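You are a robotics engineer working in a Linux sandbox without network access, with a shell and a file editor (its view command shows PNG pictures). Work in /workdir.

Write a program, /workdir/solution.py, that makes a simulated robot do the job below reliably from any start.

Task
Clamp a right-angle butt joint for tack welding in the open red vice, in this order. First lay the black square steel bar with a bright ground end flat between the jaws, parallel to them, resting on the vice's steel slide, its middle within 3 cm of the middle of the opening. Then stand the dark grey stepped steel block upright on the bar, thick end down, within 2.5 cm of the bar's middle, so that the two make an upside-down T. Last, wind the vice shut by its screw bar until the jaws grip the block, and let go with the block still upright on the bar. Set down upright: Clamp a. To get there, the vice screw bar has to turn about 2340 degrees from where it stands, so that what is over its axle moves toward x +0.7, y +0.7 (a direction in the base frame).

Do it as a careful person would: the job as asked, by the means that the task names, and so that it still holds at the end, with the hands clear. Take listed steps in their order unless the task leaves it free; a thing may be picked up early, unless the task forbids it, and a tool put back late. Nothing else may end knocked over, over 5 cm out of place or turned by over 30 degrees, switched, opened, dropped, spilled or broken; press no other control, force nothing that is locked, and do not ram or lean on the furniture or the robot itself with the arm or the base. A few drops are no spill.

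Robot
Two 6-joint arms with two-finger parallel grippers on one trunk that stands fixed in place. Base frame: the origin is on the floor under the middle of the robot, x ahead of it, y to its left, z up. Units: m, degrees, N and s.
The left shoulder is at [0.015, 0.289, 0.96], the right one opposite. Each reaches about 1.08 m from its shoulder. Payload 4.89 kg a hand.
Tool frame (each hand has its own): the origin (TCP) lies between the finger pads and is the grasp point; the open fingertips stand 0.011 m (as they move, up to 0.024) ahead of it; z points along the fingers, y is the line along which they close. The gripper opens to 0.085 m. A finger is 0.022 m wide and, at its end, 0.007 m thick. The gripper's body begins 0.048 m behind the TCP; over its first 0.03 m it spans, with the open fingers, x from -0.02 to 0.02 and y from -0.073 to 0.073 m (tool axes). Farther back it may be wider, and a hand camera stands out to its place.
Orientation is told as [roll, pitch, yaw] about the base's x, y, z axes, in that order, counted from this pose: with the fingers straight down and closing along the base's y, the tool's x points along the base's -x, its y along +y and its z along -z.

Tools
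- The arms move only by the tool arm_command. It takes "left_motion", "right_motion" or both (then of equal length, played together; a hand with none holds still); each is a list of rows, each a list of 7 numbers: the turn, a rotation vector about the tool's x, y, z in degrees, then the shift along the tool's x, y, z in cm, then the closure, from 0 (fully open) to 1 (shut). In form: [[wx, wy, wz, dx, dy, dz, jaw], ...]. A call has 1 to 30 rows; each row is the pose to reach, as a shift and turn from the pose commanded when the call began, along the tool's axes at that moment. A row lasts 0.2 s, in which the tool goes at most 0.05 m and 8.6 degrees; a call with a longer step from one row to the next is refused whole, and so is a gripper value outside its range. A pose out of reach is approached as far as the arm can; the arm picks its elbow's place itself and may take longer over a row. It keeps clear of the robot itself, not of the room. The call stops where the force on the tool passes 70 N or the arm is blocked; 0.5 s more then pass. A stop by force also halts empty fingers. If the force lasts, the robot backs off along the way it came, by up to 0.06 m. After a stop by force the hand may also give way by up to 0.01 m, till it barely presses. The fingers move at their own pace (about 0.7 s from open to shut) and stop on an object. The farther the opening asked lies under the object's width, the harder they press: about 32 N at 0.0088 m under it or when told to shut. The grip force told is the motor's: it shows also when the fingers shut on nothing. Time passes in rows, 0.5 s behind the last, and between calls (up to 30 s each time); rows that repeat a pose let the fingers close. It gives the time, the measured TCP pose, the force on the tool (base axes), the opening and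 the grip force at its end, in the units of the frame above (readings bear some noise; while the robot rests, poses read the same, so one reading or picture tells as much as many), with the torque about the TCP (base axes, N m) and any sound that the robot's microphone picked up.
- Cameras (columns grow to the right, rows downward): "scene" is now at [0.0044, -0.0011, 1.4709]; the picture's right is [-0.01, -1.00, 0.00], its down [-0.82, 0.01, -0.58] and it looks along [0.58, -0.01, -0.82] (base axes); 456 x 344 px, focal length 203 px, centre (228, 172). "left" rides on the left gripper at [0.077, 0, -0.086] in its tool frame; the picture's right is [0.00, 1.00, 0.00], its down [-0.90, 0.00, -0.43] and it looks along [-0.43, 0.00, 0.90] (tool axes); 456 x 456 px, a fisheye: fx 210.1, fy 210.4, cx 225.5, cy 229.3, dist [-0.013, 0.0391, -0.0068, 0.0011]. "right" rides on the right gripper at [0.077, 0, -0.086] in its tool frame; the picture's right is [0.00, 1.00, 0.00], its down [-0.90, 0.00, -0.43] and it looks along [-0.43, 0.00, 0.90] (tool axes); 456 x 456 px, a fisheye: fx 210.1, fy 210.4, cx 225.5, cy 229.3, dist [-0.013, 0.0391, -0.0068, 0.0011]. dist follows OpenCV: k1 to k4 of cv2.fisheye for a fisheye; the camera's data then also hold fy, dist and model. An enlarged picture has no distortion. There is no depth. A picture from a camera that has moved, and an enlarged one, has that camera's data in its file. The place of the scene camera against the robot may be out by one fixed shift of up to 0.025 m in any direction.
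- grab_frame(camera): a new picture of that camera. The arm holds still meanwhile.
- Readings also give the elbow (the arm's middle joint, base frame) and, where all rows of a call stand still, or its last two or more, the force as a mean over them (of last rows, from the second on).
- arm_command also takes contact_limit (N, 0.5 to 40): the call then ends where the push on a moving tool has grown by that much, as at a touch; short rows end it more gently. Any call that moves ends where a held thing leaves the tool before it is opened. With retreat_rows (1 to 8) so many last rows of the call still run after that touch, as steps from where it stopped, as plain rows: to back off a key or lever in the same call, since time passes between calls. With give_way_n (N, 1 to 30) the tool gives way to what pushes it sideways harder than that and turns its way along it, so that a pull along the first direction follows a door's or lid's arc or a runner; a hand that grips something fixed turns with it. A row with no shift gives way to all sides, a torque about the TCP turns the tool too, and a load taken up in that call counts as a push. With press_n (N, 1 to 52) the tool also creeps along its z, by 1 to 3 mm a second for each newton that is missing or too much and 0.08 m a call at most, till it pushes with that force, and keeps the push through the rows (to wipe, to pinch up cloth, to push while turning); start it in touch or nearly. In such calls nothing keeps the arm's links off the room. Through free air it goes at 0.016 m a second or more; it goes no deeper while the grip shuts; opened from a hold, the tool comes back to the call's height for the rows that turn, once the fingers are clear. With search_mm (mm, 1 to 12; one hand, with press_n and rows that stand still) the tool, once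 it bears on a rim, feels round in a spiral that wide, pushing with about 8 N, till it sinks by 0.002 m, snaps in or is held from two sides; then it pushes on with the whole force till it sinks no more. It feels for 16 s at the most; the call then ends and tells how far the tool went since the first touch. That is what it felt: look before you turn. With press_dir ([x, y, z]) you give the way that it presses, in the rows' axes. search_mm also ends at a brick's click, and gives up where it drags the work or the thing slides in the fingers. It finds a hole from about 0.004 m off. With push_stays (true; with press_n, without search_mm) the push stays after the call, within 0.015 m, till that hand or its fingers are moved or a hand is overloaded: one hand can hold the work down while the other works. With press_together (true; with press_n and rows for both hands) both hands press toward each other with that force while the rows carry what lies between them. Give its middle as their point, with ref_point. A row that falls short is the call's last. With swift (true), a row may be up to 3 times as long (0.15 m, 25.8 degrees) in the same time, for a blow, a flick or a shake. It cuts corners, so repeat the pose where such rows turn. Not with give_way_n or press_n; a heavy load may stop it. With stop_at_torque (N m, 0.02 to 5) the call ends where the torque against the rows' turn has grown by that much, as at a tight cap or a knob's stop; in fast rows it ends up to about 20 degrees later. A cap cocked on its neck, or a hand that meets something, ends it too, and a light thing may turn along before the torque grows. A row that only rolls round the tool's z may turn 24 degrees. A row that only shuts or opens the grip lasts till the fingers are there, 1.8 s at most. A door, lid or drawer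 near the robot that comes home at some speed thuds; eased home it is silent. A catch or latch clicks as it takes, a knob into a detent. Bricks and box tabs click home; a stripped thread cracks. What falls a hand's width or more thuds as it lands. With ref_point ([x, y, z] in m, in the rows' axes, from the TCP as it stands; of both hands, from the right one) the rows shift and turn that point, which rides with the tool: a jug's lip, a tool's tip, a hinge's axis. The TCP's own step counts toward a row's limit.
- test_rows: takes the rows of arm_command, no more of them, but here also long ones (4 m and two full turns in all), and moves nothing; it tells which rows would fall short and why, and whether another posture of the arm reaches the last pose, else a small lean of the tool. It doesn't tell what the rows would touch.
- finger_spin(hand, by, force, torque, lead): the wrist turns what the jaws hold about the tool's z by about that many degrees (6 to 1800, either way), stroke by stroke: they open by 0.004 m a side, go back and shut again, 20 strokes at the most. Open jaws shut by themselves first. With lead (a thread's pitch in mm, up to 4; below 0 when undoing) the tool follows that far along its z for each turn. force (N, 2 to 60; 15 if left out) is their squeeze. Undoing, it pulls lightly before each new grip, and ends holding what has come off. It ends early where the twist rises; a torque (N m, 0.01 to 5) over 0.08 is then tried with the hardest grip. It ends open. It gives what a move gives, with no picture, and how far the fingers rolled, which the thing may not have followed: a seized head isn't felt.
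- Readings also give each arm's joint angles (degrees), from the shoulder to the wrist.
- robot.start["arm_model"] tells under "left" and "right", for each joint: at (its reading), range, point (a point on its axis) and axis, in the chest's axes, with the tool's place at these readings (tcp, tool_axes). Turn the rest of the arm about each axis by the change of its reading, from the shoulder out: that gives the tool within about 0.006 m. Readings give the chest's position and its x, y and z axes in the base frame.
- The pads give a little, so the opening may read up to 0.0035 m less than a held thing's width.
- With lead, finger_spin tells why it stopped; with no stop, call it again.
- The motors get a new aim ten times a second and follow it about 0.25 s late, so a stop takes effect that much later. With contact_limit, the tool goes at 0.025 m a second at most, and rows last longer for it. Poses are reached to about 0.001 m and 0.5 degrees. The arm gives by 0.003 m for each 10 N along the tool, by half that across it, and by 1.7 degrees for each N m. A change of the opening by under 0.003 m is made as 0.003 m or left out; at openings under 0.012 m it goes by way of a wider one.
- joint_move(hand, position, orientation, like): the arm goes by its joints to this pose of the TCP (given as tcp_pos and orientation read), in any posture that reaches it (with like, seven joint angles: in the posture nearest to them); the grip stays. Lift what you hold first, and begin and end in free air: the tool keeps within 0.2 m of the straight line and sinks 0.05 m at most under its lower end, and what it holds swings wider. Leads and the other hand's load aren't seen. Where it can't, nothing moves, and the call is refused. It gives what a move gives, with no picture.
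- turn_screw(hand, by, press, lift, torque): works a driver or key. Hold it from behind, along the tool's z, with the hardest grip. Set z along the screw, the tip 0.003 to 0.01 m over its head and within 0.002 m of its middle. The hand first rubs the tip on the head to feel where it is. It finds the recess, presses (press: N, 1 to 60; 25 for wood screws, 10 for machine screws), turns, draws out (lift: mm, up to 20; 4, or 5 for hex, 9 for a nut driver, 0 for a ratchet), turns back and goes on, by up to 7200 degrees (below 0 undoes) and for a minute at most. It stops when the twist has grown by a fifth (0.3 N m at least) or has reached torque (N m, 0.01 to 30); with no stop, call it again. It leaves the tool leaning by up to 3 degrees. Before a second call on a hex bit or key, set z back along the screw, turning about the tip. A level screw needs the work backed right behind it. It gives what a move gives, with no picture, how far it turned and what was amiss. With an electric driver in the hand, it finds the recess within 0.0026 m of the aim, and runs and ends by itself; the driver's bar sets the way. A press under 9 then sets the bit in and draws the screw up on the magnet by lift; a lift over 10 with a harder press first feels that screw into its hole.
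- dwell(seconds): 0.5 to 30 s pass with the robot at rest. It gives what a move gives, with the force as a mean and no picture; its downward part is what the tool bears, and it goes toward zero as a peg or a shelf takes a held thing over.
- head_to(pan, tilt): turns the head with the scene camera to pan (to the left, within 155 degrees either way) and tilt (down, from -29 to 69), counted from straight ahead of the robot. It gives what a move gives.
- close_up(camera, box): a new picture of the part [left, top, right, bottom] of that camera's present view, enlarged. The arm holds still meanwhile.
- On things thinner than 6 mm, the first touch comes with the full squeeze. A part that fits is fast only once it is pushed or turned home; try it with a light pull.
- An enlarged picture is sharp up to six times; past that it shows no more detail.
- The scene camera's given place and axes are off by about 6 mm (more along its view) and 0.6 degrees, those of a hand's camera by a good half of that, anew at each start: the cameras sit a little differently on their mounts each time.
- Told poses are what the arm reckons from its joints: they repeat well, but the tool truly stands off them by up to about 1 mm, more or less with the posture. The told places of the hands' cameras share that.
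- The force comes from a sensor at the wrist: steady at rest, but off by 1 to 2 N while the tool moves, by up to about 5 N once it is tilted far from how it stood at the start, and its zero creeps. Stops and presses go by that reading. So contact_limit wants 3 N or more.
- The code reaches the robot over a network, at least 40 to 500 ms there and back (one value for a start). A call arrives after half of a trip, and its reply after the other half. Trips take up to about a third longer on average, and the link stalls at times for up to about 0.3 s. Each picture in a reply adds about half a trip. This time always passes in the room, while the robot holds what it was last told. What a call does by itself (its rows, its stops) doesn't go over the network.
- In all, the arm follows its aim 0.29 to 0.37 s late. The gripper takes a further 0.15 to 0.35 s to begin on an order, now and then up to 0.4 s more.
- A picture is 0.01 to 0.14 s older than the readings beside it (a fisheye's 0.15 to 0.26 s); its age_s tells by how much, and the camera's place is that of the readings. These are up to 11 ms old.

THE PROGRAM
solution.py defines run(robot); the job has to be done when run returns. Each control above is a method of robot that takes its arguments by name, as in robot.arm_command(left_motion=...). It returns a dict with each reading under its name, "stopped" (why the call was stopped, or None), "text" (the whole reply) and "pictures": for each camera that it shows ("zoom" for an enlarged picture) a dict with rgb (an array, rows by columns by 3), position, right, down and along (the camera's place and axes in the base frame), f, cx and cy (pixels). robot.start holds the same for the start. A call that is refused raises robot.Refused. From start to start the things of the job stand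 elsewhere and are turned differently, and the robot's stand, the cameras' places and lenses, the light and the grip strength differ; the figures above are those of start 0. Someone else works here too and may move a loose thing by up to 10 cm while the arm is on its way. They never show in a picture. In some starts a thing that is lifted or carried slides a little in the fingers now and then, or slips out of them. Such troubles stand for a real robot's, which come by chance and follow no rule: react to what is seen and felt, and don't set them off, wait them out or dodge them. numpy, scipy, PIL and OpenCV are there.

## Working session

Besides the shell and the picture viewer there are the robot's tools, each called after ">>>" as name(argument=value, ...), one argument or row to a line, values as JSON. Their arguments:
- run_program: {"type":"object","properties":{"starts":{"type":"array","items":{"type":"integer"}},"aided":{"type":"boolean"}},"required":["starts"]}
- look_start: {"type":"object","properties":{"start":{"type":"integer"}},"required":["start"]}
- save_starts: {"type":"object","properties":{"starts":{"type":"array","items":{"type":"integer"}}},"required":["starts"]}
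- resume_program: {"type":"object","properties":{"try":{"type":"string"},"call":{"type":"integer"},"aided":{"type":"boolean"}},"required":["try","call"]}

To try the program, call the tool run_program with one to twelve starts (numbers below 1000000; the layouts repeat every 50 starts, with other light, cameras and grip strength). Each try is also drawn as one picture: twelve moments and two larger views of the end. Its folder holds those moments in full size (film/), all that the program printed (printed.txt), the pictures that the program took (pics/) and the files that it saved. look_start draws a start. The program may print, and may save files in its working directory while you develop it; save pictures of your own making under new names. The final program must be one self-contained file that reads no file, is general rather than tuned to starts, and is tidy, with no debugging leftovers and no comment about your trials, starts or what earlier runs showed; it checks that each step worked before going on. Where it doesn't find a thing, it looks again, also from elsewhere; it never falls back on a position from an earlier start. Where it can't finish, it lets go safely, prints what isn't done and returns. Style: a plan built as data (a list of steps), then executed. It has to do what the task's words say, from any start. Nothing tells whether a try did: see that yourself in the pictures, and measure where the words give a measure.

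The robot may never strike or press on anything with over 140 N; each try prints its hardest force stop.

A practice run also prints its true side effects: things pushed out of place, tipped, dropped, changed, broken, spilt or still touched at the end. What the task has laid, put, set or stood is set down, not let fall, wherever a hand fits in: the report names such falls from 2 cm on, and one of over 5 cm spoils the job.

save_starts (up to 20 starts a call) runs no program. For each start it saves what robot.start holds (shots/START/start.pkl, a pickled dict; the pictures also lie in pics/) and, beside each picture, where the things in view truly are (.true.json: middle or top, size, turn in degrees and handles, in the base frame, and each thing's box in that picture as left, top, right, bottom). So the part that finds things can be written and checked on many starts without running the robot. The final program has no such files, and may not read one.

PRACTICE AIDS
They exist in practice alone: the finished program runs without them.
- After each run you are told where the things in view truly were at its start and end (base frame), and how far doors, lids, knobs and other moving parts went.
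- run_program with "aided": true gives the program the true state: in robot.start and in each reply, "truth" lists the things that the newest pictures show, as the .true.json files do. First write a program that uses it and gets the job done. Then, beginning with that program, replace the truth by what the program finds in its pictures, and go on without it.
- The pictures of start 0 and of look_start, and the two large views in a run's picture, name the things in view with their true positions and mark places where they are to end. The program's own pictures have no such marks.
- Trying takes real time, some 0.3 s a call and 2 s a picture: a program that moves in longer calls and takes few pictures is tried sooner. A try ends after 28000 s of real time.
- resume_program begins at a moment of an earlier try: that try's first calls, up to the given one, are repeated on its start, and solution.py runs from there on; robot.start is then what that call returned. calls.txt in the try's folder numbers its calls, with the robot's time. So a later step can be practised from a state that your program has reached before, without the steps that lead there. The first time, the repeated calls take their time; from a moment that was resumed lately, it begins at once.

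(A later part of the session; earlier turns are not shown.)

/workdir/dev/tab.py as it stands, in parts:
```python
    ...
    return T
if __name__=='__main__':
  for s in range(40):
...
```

View /workdir/dev/m1.png

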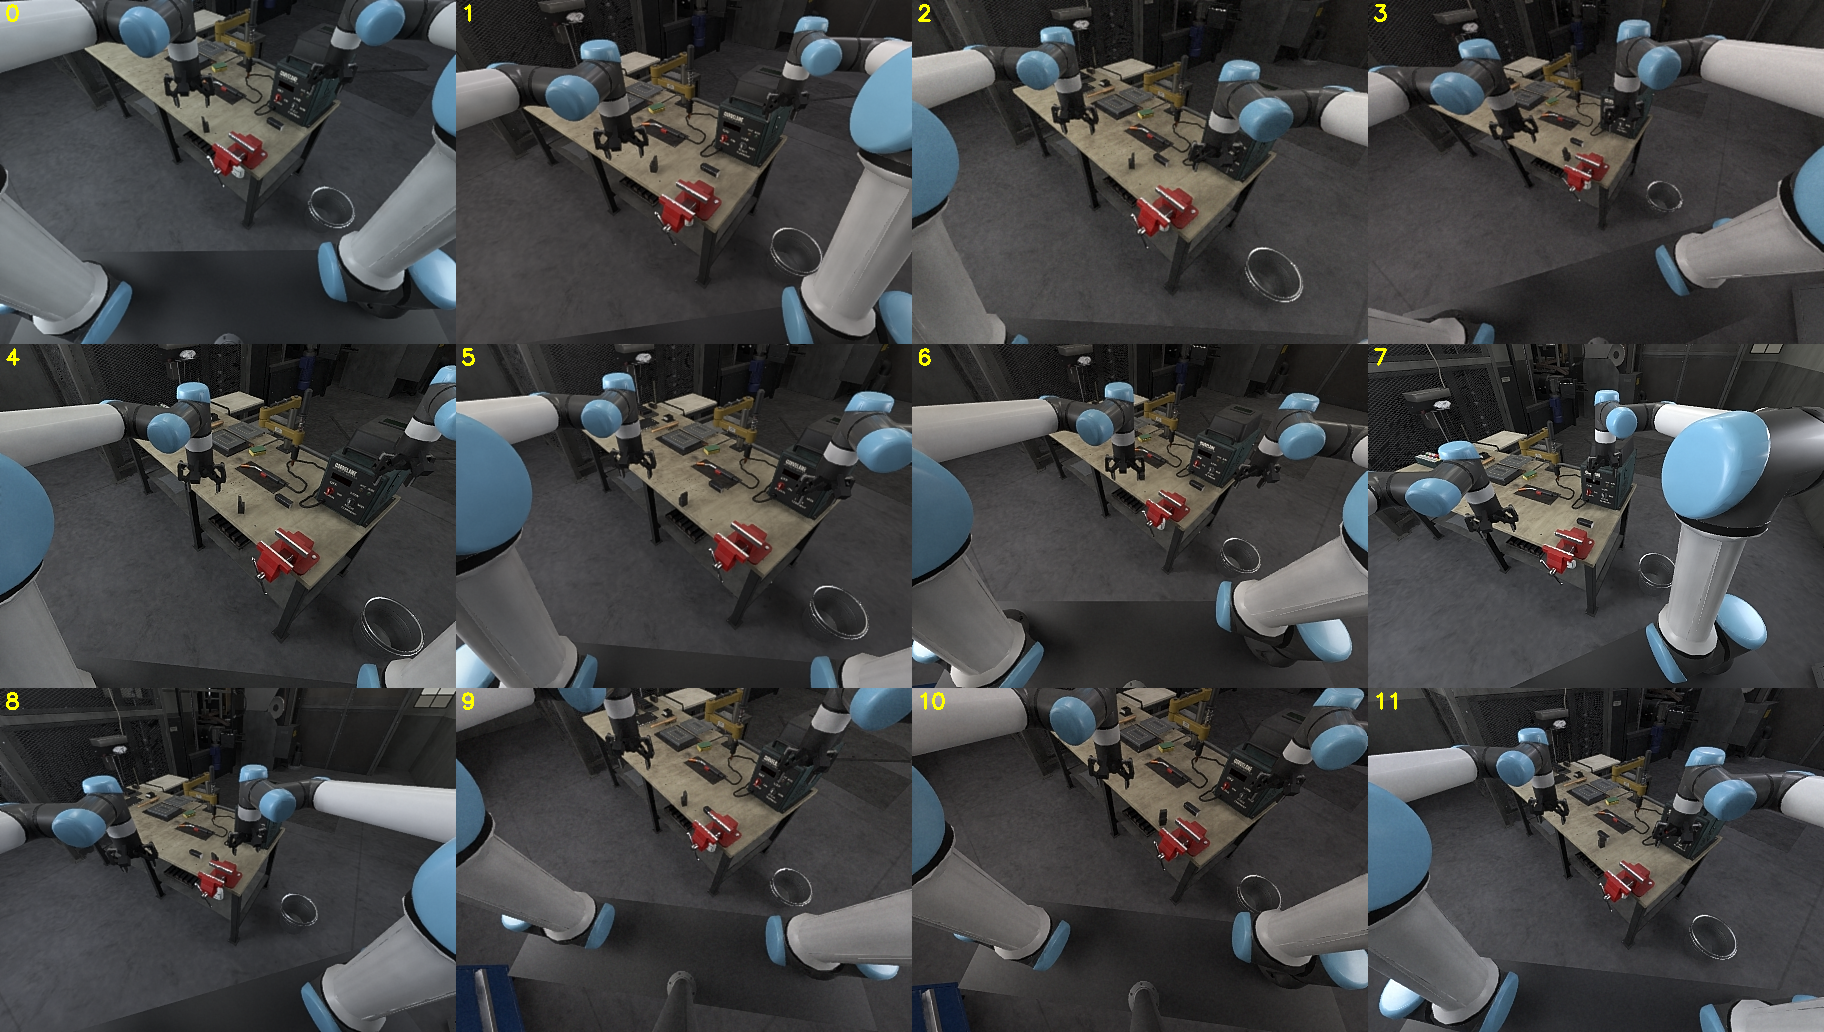

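View /workdir/dev/m2.png

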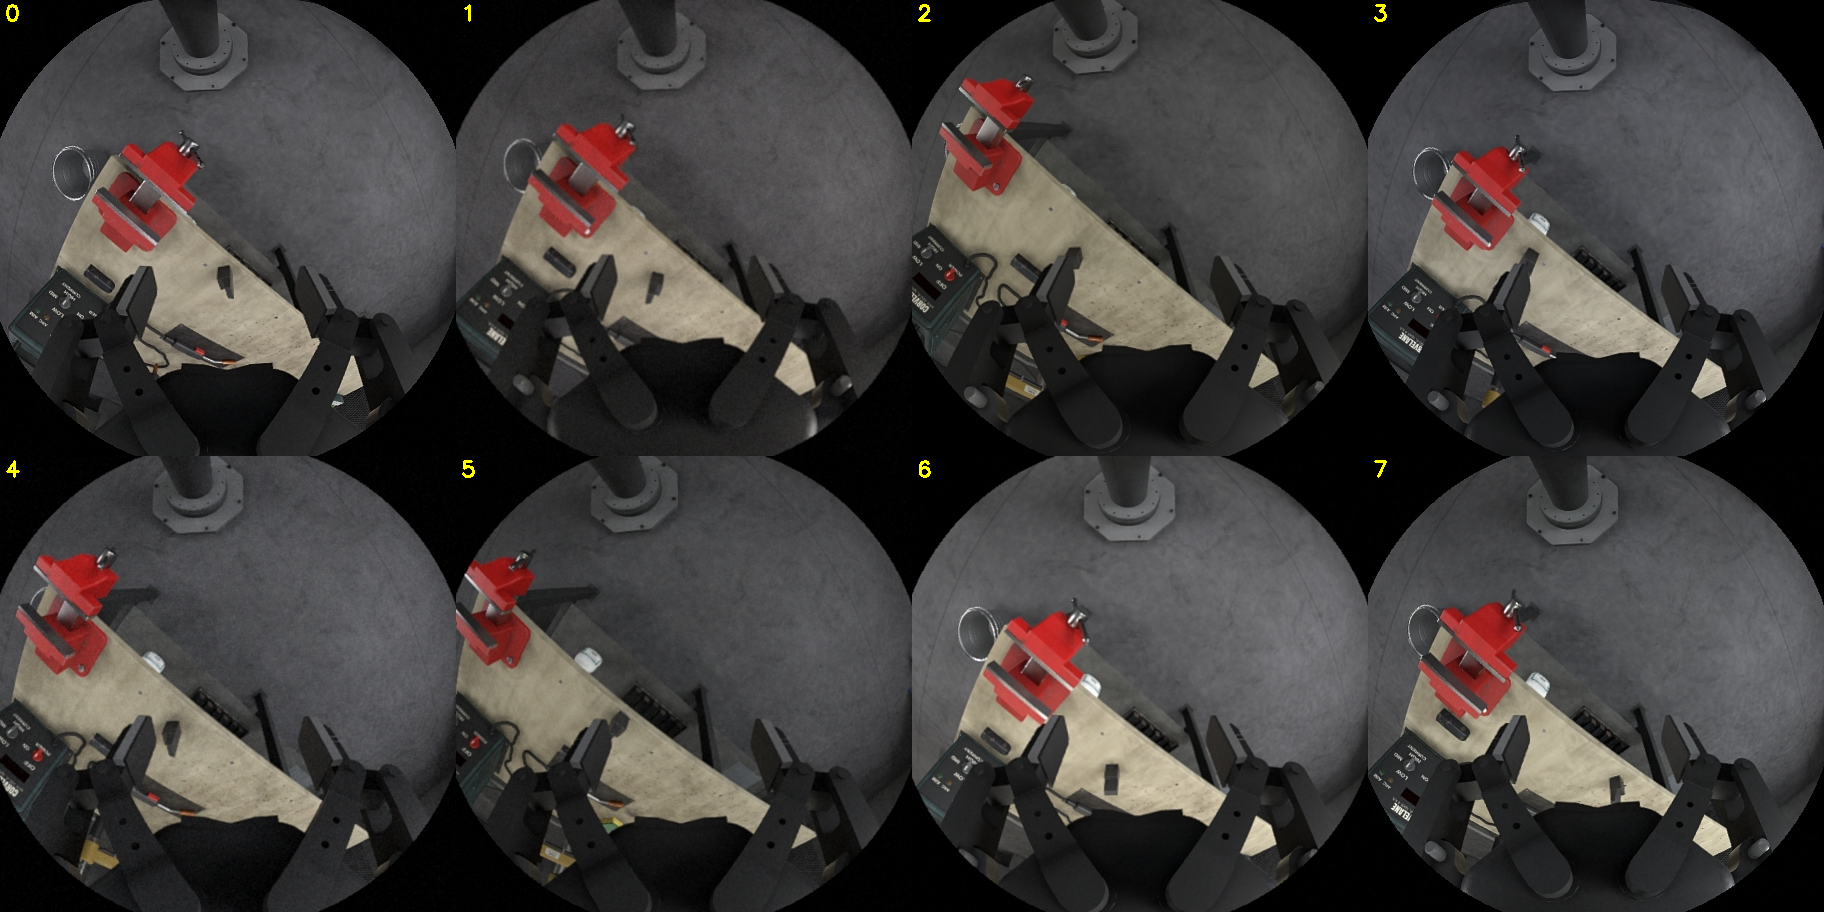

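```bash
cd /workdir; cat > dev/lib.py <<'E'
import numpy as np, cv2, pickle
from scipy.spatial.transform import Rotation as Rot
R0 = np.diag([-1.0, 1.0, -1.0])
def unit(v):
    v=np.asarray(v,float); return v/np.linalg.norm(v)
def rot_of(o): return Rot.from_euler('xyz', o, degrees=True).as_matrix() @ R0
def ori_of(R): return Rot.from_matrix(R @ R0.T).as_euler('xyz', degrees=True)
def frame(z, x):
    z=unit(z); x=np.asarray(x,float); x=unit(x-z*(x@z)); return np.column_stack([x,np.cross(z,x),z])
class Arm:
    def __init__(s, robot, side):
        s.robot=robot; s.side=side; s.jaw=0.0; s.read(robot.start)
    def read(s,r):
        s.last=r
        s.p=np.array(r[s.side+'_tcp_pos']); s.R=rot_of(r[s.side+'_orientation'])
        s.force=np.array(r[s.side+'_force']); s.width=r[s.side+'_gripper_width']
        s.q=r[s.side+'_joint angles']
    def rows(s, poses):
        out=[]
        for p,R,j in poses:
            out.append([*Rot.from_matrix(s.R.T@R).as_rotvec(degrees=True), *(100*s.R.T@(p-s.p)), j])
        return [[float(a) for a in r] for r in out]
    def line(s,p,R,step=0.04,turn=7.5,jaw=None):
        jaw=s.jaw if jaw is None else jaw
        w=Rot.from_matrix(s.R.T@R).as_rotvec()
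        n=max(1,int(np.ceil(max(np.linalg.norm(p-s.p)/step,np.degrees(np.linalg.norm(w))/turn))))
        return [(s.p+(p-s.p)*k/n, s.R@Rot.from_rotvec(w*k/n).as_matrix(), jaw) for k in range(1,n+1)]
    def play(s,poses,**kw):
        for i in range(0,len(poses),30):
            r=s.robot.arm_command(**{s.side+'_motion':s.rows(poses[i:i+30])},**kw)
            s.jaw=poses[i:i+30][-1][2]
            s.read(r)
            if r['stopped']: print('STOP',r['stopped']); break
        return r
    def move(s,p,R=None,step=0.04,turn=7.5,jaw=None,**kw):
        return s.play(s.line(np.array(p,float),s.R if R is None else R,step,turn,jaw),**kw)
    def jmove(s,p,R,like=None):
        kw={} if like is None else {'like':like}
        r=s.robot.joint_move(hand=s.side,position=[float(a) for a in p],orientation=[float(a) for a in ori_of(R)],**kw)
        s.read(r); return r
def project(c,P):
    P=np.atleast_2d(P)-c['position']
    x,y,z=P@c['right'],P@c['down'],P@c['along']
    if c.get('model')=='fisheye':
        r=np.hypot(x,y)+1e-12; t=np.arctan2(r,z); k=c['dist']
        td=t*(1+k[0]*t**2+k[1]*t**4+k[2]*t**6+k[3]*t**8)
        return np.stack([c['cx']+c['f']*td*x/r,c['cy']+c['fy']*td*y/r],-1)
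    return np.stack([c['cx']+c['f']*x/z,c['cy']+c.get('fy',c['f'])*y/z],-1)
E
cat > dev/explore1.py <<'E'
def run(robot):
    T={t['name']:t for t in robot.start['truth']} if isinstance(robot.start['truth'],list) else robot.start['truth']
    print(robot.start['truth'])
    L=Arm(robot,'left')
    pics={}
    def shot(name,pts,half=(70,)):
        c=robot.grab_frame(camera='left')['pictures']['left']; pics[name]=c
        for i,(P,h) in enumerate(pts):
            u=project(c,np.array(P))[0]
            r=robot.close_up(camera='left',box=[int(max(0,u[0]-h)),int(max(0,u[1]-h)),int(min(455,u[0]+h)),int(min(455,u[1]+h))])
            pics[name+'_z%d'%i]=r['pictures']['zoom']
        print(name,L.p,L.q)
    a=unit([1,-1,0]); b=unit([1,1,0]); up=np.array([0,0,1.])
    piv=np.array([0.503,0.035,0.766]); mid=np.array([0.567,-0.03,0.80])
    r=L.move(mid+[0,0,0.17],frame(-up,-a)); print(r['text'], r['pictures'].keys())
    shot('top',[(mid,100),(piv,50)])
    L.move(mid+[0,0,0.15],frame(-up,-b)); shot('top2',[(mid,100),(piv,50)])
    L.move(mid+b*0.15+[0,0,0.15],frame(-up,-a))
    L.move(piv-a*0.15+[0,0,0.15],frame(-up,-a))
    L.move(piv-a*0.12+[0,0,0.0],frame(a,up)); shot('front',[(piv,80)])
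    L.move(piv-a*0.15+[0,0,0.2],frame(-up,-a))
    k=np.array([0.794,0.11,0.763])
    L.move(k+[0,0,0.2],frame(-up,-a))
    for ang in (-76,-31,14):
        d=np.array([np.cos(np.radians(ang)),np.sin(np.radians(ang)),0])
        L.move(k+[0,0,0.1]-d*0.08,frame(-up,-d)); shot('blk%d'%ang,[(k,60)])
    L.move(k+[0,0,0.2],frame(-up,-a))
    k=np.array([0.828,-0.255,0.736])
    L.move(k+[0,0,0.25]-0.1*a,frame(-up,-a)); shot('bar',[(k,50)])
    pickle.dump(pics,open('explore1.pkl','wb'))
E
cat dev/lib.py dev/explore1.py > solution.py
```

```text
(no output)
```

>>> run_program(
  starts=[0],
  aided=true,
)

```text
start 0: the program ran to its end; ended at 36 s after 28 calls; force stops 0; side effects: none; picture: runs/004_start0/film.png
truly, at the start (base frame, m): ground steel billet middle [0.828, -0.255, 0.736], turned -45.0 degrees; vice jaw middle [0.544, -0.007, 0.79], slid to 0.07 (shut 0.0, open 0.08); spare clamp jaw middle [0.794, 0.11, 0.763], turned -76.0 degrees; vice screw bar middle [0.491, 0.046, 0.766], turned to 4200.0 degrees (shut 0.0, open 200.0); current dial middle [0.846, -0.337, 0.83], turned to 0.0 degrees (shut 0.0, open 180.0); welder power switch middle [0.916, -0.266, 0.83], turned to 0.0 degrees (shut 0.0, open 90.0); hand welding shield middle [1.025, -0.459, 1.039], turned -135.0 degrees
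truly, at the end (base frame, m): ground steel billet middle [0.828, -0.255, 0.736], turned -45.0 degrees; vice jaw middle [0.544, -0.007, 0.79], slid to 0.07 (shut 0.0, open 0.08); spare clamp jaw middle [0.794, 0.11, 0.763], turned -76.0 degrees; vice screw bar middle [0.491, 0.046, 0.766], turned to 4200.0 degrees (shut 0.0, open 200.0); welder power switch middle [0.916, -0.266, 0.83], turned to 0.0 degrees (shut 0.0, open 90.0); current dial middle [0.846, -0.337, 0.83], turned to 0.0 degrees (shut 0.0, open 180.0); welding tool arm middle [1.146, -0.127, 1.009], slid to -0.0 (shut 0.0, open 0.068); hand welding shield middle [1.025, -0.459, 1.039], turned -135.0 degrees
truly, parts that move: vice jaw slides from 0 (shut) to 80 (open) mm: 70 at the start, 70 to 70 on the way, 70 at the end; vice screw bar turns from 0 (shut) to 200 (open) degrees: 4200 at the start, 4200 to 4200 on the way, 4200 at the end; current dial turns from 0 (shut) to 180 (open) degrees: 0 at the start, 0 to 0 on the way, 0 at the end; welder power switch turns from 0 (shut) to 90 (open) degrees: 0 at the start, 0 to 0 on the way, 0 at the end; welding tool arm slides from 0 (shut) to 68 (open) mm: -0 at the start, -0 to -0 on the way, -0 at the end; torch trigger slides from 0 (shut) to 6 (open) mm: -0 at the start, -0 to -0 on the way, -0 at the end
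'size': [0.033, 0.099, 0.033], 'yaw': -45.0, 'tilt': 0, 'foot_top_z': [0.72, 0.753]}, {'name': 'vice jaw', 'centre': [0.544, -0.007, 0.79], 'moves': 'slides', 'axis': [-0.71, 0.71, 0.0], 'now': 0.07, 'shut_open': [0.0, 0.08]}, {'name': 'spare clamp jaw', 'centre': [0.794, 0.11, 0.763], 'size': [0.032, 0.036, 0.087], 'yaw': -76.0, 'tilt': 0, 'foot_top_z': [0.72, 0.807]}, {'name': 'vice screw bar', 'centre': [0.491, 0.046, 0.766], 'handles': [[0.49, 0.047, 0.766]], 'moves': 'turns', 'axis': [0.71, -0.71, 0.0], 'pivot': [0.503, 0.035, 0.766], 'now': 4200.0, 'shut_open': [0.0, 200.0]}, {'name': 'current dial', 'centre': [0.846, -0.337, 0.83], 'handles': [[0.842, -0.332, 0.83]], 'moves': 'turns', 'axis': [0.71, -0.71, 0.0], 'pivot': [0.853, -0.343, 0.83], 'now': 0.0, 'shut_open': [0.0, 180.0]}, {'name': 'welder power switch', 'centre': [0.916, -0.266, 0.83], 'handles': [[0.912, -0.261, 0.83]], 'moves': 'turns', 'axis': [0.71, -0.71, 0.0], 'pivot': [0.924, -0.273, 0.83], 'now': 0.0, 'shut_open': [0.0, 90.0]}, {'name': 'hand welding shield', 'centre': [1.025, -0.459, 1.039], 'size': [0.21, 0.26, 0.098], 'yaw': -135.0, 'tilt': 0, 'foot_top_z': [0.99, 1.087]}]
time_s: 2.2
left_tcp_pos: [0.5663, -0.0303, 0.9698]
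left_orientation: [-0.1, 0.0, -45.1]
left_force: [0.0, 0.2, 0.2]
left_wrist_torque: [-0.03, 0.01, 0.0]
left_gripper_width: 0.0853
left_finger_force: 0.1
left_joint angles: [30.2, 27.0, 0.0, 81.8, 108.9, 89.9, -14.9]
left_elbow: [0.224, 0.317, 1.3391]
right_tcp_pos: [0.6309, -0.3395, 1.0529]
right_orientation: [0.0, -0.1, 0.0]
right_force: [0.0, 0.0, 0.0]
right_wrist_torque: [0.01, 0.01, 0.0]
right_gripper_width: 0.0853
right_finger_force: 0.1
right_joint angles: [-5.4, 10.5, 0.0, 91.7, 102.3, 90.0, -5.4]
right_elbow: [0.1379, -0.4201, 1.3782]
left joints allow a turn about the tool's z of: [160.0, -190.0]
chest position: [0.0, -0.0001, 0.96]
chest axes: [[1.0, -0.0001, 0.0], [0.0001, 1.0, 0.0], [0.0, 0.0, 1.0]]
head pan, tilt: [-0.7, 54.6] dict_keys([])
top [ 0.5663 -0.0303  0.9698] [30.2, 27.0, 0.0, 81.8, 108.9, 89.9, -14.9]
top2 [ 0.5672 -0.03    0.9502] [30.2, 28.1, 0.0, 83.4, 111.4, 90.1, 75.3]
front [0.4084 0.1294 0.8354] [44.2, 46.7, 0.0, 141.4, 240.1, 134.1, -99.7]
blk-76 [0.7736 0.1875 0.8628] [7.8, 42.3, 0.0, 73.3, 115.4, 90.2, -68.2]
blk-31 [0.7263 0.1518 0.8634] [11.3, 38.2, 0.0, 80.6, 118.7, 90.3, -19.4]
blk14 [0.7163 0.0902 0.8626] [16.2, 40.2, 0.0, 77.2, 117.3, 90.0, 30.1]
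bar [ 0.7656 -0.114   0.9806] [28.4, 69.5, 0.0, 3.6, 73.5, 90.0, -16.3]
```

```bash
cd /workdir; ls runs/004_start0 runs/004_start0/pics; cat runs/004_start0/calls.txt | cut -c1-200; cat > dev/show.py <<'E'
import pickle,sys,cv2,numpy as np
P=pickle.load(open(sys.argv[1],'rb')); names=sys.argv[3:] or list(P)
ims=[]
for n in names:
    im=P[n]['rgb']; print(n,im.shape,P[n]['f'],P[n]['position'])
    s=600/max(im.shape[:2]); im=cv2.resize(im,None,fx=s,fy=s,interpolation=cv2.INTER_CUBIC)
    c=np.zeros((600,600,3),np.uint8); c[:im.shape[0],:im.shape[1]]=im[:600,:600]
    cv2.putText(c,n,(5,20),0,0.7,(255,255,0),2); ims.append(c)
while len(ims)%3: ims.append(ims[0]*0)
cv2.imwrite(sys.argv[2],np.vstack([np.hstack(ims[i:i+3]) for i in range(0,len(ims),3)])[:,:,::-1])
E
python3 dev/show.py runs/004_start0/explore1.pkl dev/m1.png top top_z0 top_z1 top2 top2_z0 top2_z1; python3 dev/show.py runs/004_start0/explore1.pkl dev/m2.png front front_z0 bar_z0 blk-76_z0 blk-31_z0 blk14_z0
```

```text
runs/004_start0:
calls.txt
explore1.pkl
film
film.png
pics
printed.txt
solution.py

runs/004_start0/pics:
000_left.json
000_left.png
000_right.json
000_right.png
000_scene.json
000_scene.png
002_left.json
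002_left.png
003_zoom.json
003_zoom.png
004_zoom.json
004_zoom.png
007_left.json
007_left.png
008_zoom.json
008_zoom.png
009_zoom.json
009_zoom.png
014_left.json
014_left.png
015_zoom.json
015_zoom.png
020_left.json
020_left.png
021_zoom.json
021_zoom.png
024_left.json
024_left.png
025_zoom.json
025_zoom.png
027_left.json
027_left.png
028_zoom.json
028_zoom.png
032_left.json
032_left.png
033_zoom.json
033_zoom.png
1 2.2 s arm_command
2 2.3 s grab_frame
3 2.5 s close_up
4 2.7 s close_up
5 6.2 s arm_command
6 6.3 s grab_frame
7 6.5 s close_up
8 6.6 s close_up
9 10.1 s arm_command
10 12.5 s arm_command
11 16.1 s arm_command
12 16.2 s grab_frame
13 16.4 s close_up
14 19.9 s arm_command
15 22.7 s arm_command
16 24.5 s arm_command
17 24.6 s grab_frame
18 24.8 s close_up
19 27.1 s arm_command
20 27.2 s grab_frame
21 27.4 s close_up
22 29.4 s arm_command
23 29.5 s grab_frame
24 29.7 s close_up
25 32.2 s arm_command
26 35.3 s arm_command
27 35.4 s grab_frame
28 35.6 s close_up
top (456, 456, 3) 210.1 [0.5124 0.0251 1.0555]
top_z0 (456, 456, 3) 378.5 [0.5123 0.0252 1.0554]
top_z1 (456, 456, 3) 697.7 [0.5123 0.0253 1.0555]
top2 (456, 456, 3) 210.1 [ 0.5132 -0.0837  1.0353]
top2_z0 (456, 456, 3) 381.3 [ 0.5131 -0.0836  1.0353]
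top2_z1 (456, 456, 3) 787.7 [ 0.5131 -0.0836  1.0353]
front (456, 456, 3) 210.1 [0.3458 0.1837 0.9157]
front_z0 (456, 456, 3) 455.2 [0.3458 0.1837 0.9157]
bar_z0 (456, 456, 3) 871.1 [ 0.7111 -0.0587  1.066 ]
blk-76_z0 (456, 456, 3) 695.1 [0.7558 0.2628 0.9492]
blk-31_z0 (456, 456, 3) 696.4 [0.6607 0.1917 0.9494]
blk14_z0 (456, 456, 3) 696.4 [0.6422 0.0729 0.9484]
```

View /workdir/dev/m1.png

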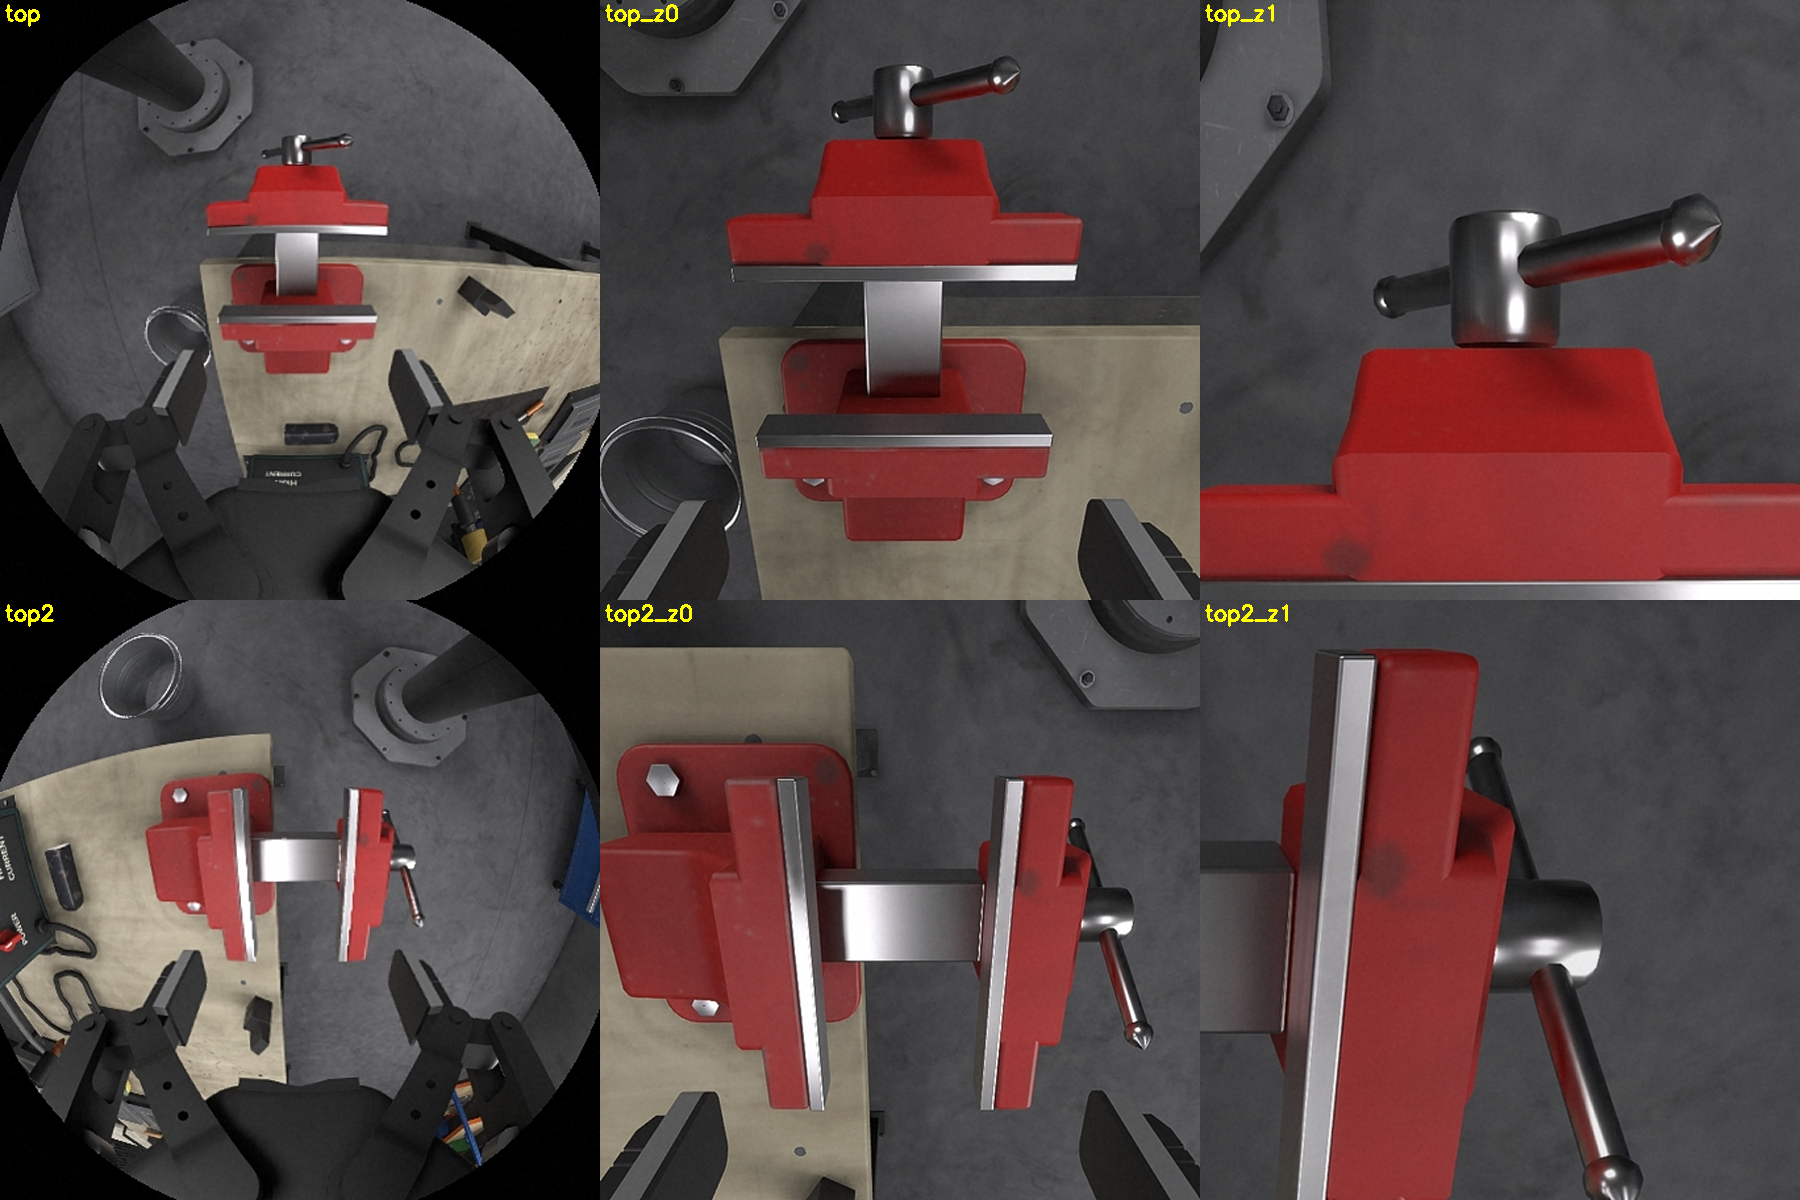

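View /workdir/dev/m2.png

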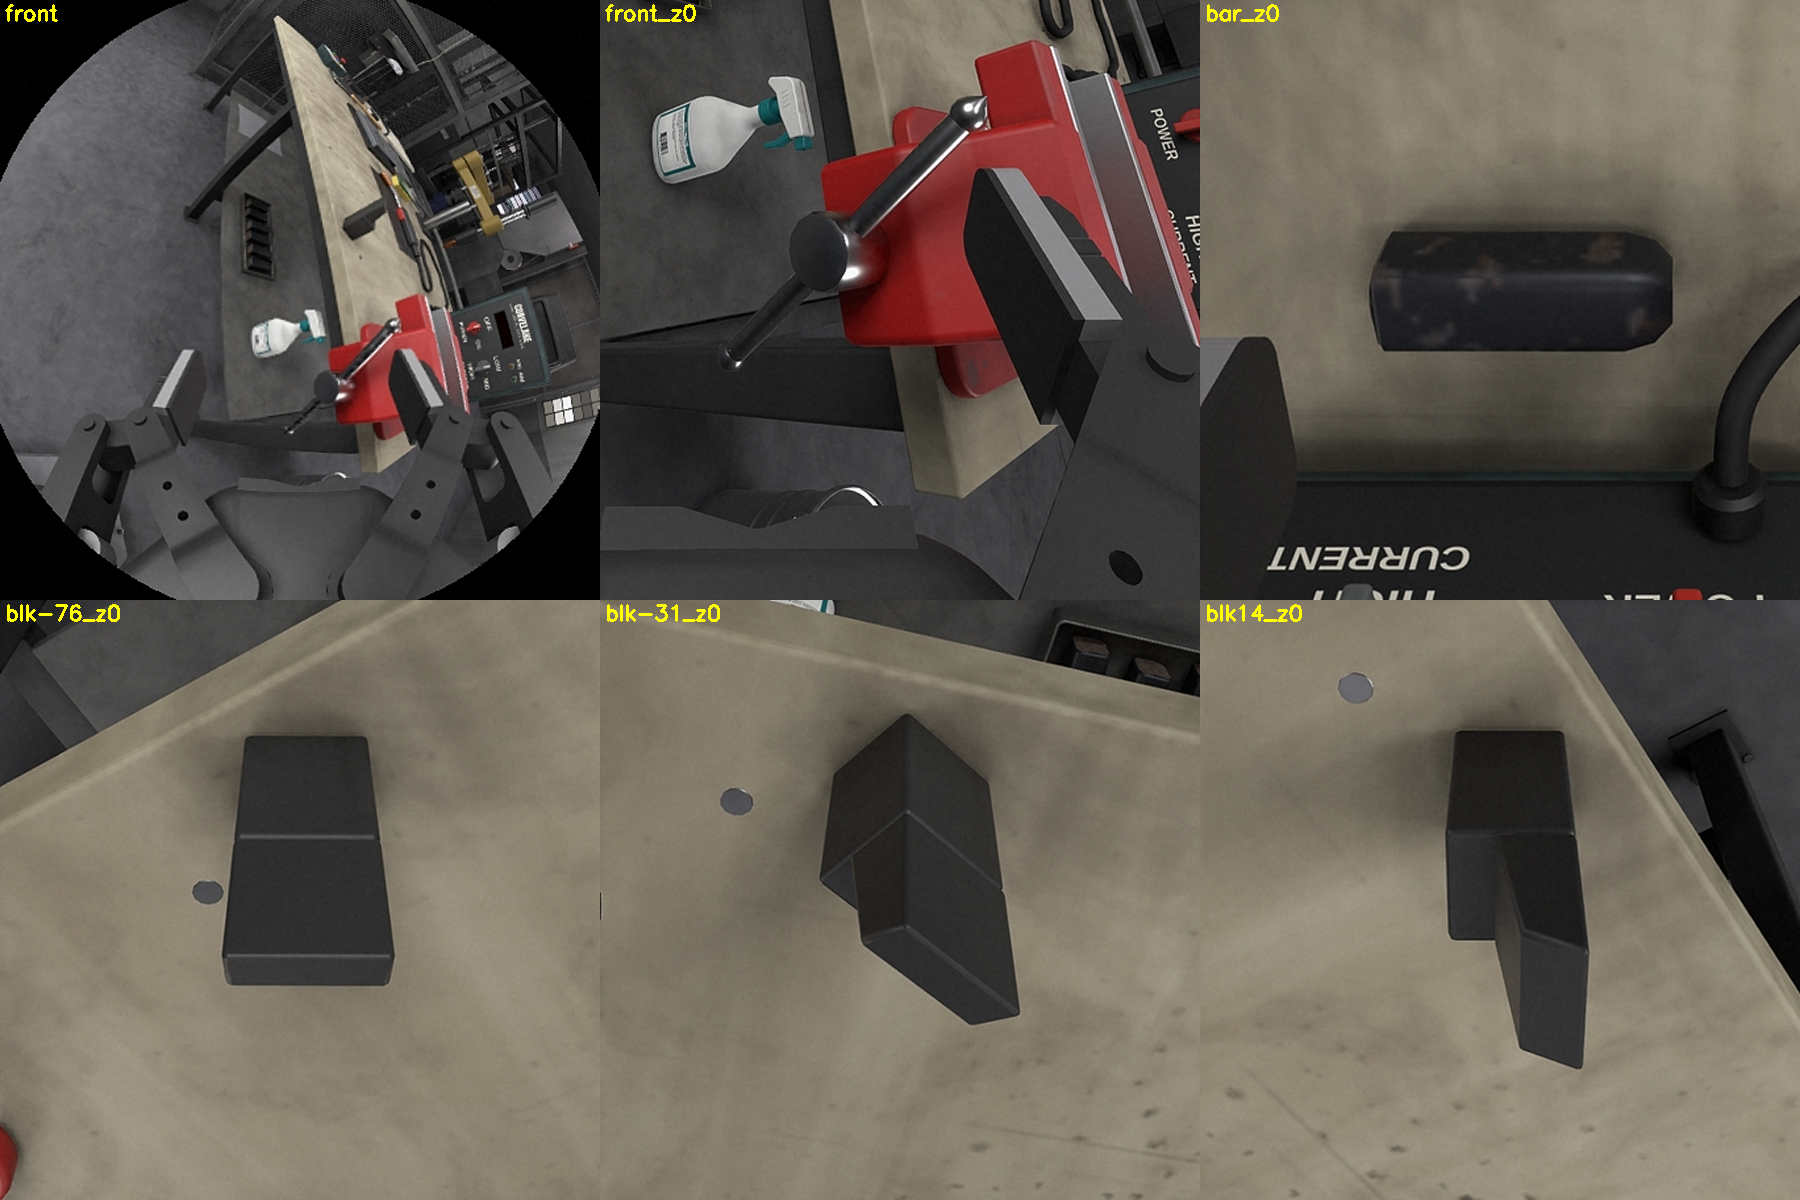

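```bash
cd /workdir; cat > dev/tri.py <<'E'
import pickle,numpy as np,sys
sys.path.insert(0,'/workdir/dev')
from lib import *
def ray(c,u,v):
    d=c['along']+c['right']*(u-c['cx'])/c['f']+c['down']*(v-c['cy'])/c['f']; return unit(d)
def tri(obs):
    A=np.zeros((3,3));B=np.zeros(3)
    for c,u,v in obs:
        d=ray(c,u,v);M=np.eye(3)-np.outer(d,d);A+=M;B+=M@c['position']
    p=np.linalg.solve(A,B)
    return p,[round(1000*np.linalg.norm(np.cross(p-c['position'],ray(c,u,v))),1) for c,u,v in obs]
if __name__=='__main__':
    P=pickle.load(open('runs/004_start0/explore1.pkl','rb'))
    print({k:v for k,v in P['top_z0'].items() if k!='rgb'})
    a=unit([1,-1,0]); b=unit([1,1,0]); piv=np.array([0.503,0.035,0.766])
    def o(n,u,v): return (P[n],(u%600+.5)*456/600-.5,(v%600+.5)*456/600-.5)
    def rep(name,*obs):
        p,e=tri(obs); print(name,'a %.1f b %.1f z %.1f'%((p-piv)@a*1000,(p-piv)@b*1000,p[2]*1000),e)
    rep('fixed top inner -b',o('top_z0',756,436),o('top2_z0',797,779))
    rep('fixed top inner +b',o('top_z0',1052,435),o('top2_z0',824,1109))
    rep('fixed bot inner -b',o('top_z0',764,415),o('top2_z0',807,778))
    rep('mov top inner -b',o('top_z0',732,281),o('top2_z0',1007,779))
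    rep('mov top inner +b',o('top_z0',1077,279),o('top2_z0',980,1108))
    rep('mov top outer +b',o('top_z0',1078,264),o('top2_z0',993,1108))
    rep('mov bot inner -b',o('top2_z0',995,777),o('top_z0',745,281))
    rep('slide fixed +b',o('top_z0',940,395),o('top2_z0',820,960))
    rep('slide fixed -b',o('top_z0',868,395),o('top2_z0',820,884))
    rep('tip up',o('top_z1',1718,215),o('top2_z0',1146,1048),o('front_z0',987,96))
    rep('ball up',o('top_z1',1691,231),o('top2_z0',1139,1034),o('front_z0',968,112))
    rep('ball dn',o('top_z1',1388,298),o('top2_z0',1076,826),o('front_z0',731,358))
    rep('hub front',o('top_z1',1505,218),o('front_z0',817,251))
    k=np.array([0.794,0.11,0.72]); d=np.array([np.cos(np.radians(-76)),np.sin(np.radians(-76)),0]); e=np.cross([0,0,1],d)
    def rep(name,*obs):
        p,er=tri(obs); print(name,np.round([(p-k)@d*1000,(p-k)@e*1000,(p-k)[2]*1000],1),er)
    rep('foot',o('blk-76_z0',245,737),o('blk-31_z0',908,714),o('blk14_z0',1564,732))
    rep('foot2',o('blk-76_z0',368,737),o('blk-31_z0',988,781))
    rep('foot3',o('blk-31_z0',834,773),o('blk14_z0',1455,732))
    rep('sh',o('blk-76_z0',236,838),o('blk-31_z0',908,812),o('blk14_z0',1576,832))
    rep('sh2',o('blk-76_z0',380,838),o('blk-31_z0',1002,889))
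    rep('sh3',o('blk-31_z0',820,879),o('blk14_z0',1447,831))
    rep('step',o('blk-31_z0',853,856),o('blk14_z0',1502,834))
    rep('t1',o('blk-76_z0',224,956),o('blk-31_z0',907,927),o('blk14_z0',1587,949))
    rep('t2',o('blk-76_z0',394,956),o('blk-31_z0',1019,1013),o('blk14_z0',1582,1068))
    rep('t3',o('blk-76_z0',226,984),o('blk-31_z0',863,941),o('blk14_z0',1521,933))
    rep('t4',o('blk-76_z0',391,984),o('blk-31_z0',972,1024),o('blk14_z0',1520,1048))
E
python3 dev/tri.py
```

```text
{'position': array([0.5123, 0.0252, 1.0554]), 'right': array([ 0.7064,  0.7078, -0.0011]), 'down': array([ 0.6386, -0.6366,  0.4322]), 'along': array([ 0.3052, -0.306 , -0.9018]), 'f': 378.5, 'cx': 229.2, 'cy': 309.8, 'age_s': 0.223}
fixed top inner -b a 127.0 b -69.7 z 848.8 [np.float64(0.5), np.float64(0.5)]
fixed top inner +b a 127.0 b 70.7 z 847.6 [np.float64(0.3), np.float64(0.3)]
fixed bot inner -b a 126.3 b -70.0 z 829.5 [np.float64(0.4), np.float64(0.4)]
mov top inner -b a 55.0 b -70.2 z 848.5 [np.float64(0.0), np.float64(0.0)]
mov top inner +b a 54.3 b 72.0 z 845.2 [np.float64(0.5), np.float64(0.5)]
mov top outer +b a 48.2 b 71.4 z 845.8 [np.float64(0.4), np.float64(0.4)]
mov bot inner -b a 57.3 b -69.8 z 834.5 [np.float64(0.7), np.float64(0.7)]
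slide fixed +b a 135.2 b 22.1 z 782.7 [np.float64(0.5), np.float64(0.5)]
slide fixed -b a 131.2 b -20.6 z 791.3 [np.float64(0.8), np.float64(0.8)]
tip up a -19.8 b 41.3 z 839.8 [np.float64(0.3), np.float64(0.4), np.float64(0.7)]
ball up a -18.8 b 38.0 z 832.0 [np.float64(0.6), np.float64(1.0), np.float64(0.8)]
ball dn a -18.8 b -38.9 z 701.7 [np.float64(1.0), np.float64(1.1), np.float64(1.0)]
hub front a -30.3 b -0.5 z 766.5 [np.float64(0.4), np.float64(0.4)]
foot [-16.6 -16.5   4.6] [np.float64(0.4), np.float64(0.4), np.float64(0.6)]
foot2 [-15.1  19.    1.3] [np.float64(0.8), np.float64(0.8)]
foot3 [ 14.4 -15.9   2.1] [np.float64(0.3), np.float64(0.3)]
sh [-16.8 -16.3  50.1] [np.float64(0.7), np.float64(0.4), np.float64(0.9)]
sh2 [-15.3  19.   48.4] [np.float64(0.5), np.float64(0.5)]
sh3 [ 14.1 -16.2  48.6] [np.float64(0.2), np.float64(0.2)]
step [  0.8 -17.4  51.7] [np.float64(0.5), np.float64(0.5)]
t1 [-16.6 -16.2  88. ] [np.float64(0.6), np.float64(0.4), np.float64(0.9)]
t2 [-16.5  18.5  87.8] [np.float64(0.8), np.float64(0.2), np.float64(0.7)]
t3 [ -3.5 -16.3  83. ] [np.float64(0.5), np.float64(0.4), np.float64(0.4)]
t4 [-2.9 18.9 82.2] [np.float64(0.9), np.float64(0.3), np.float64(0.7)]
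```

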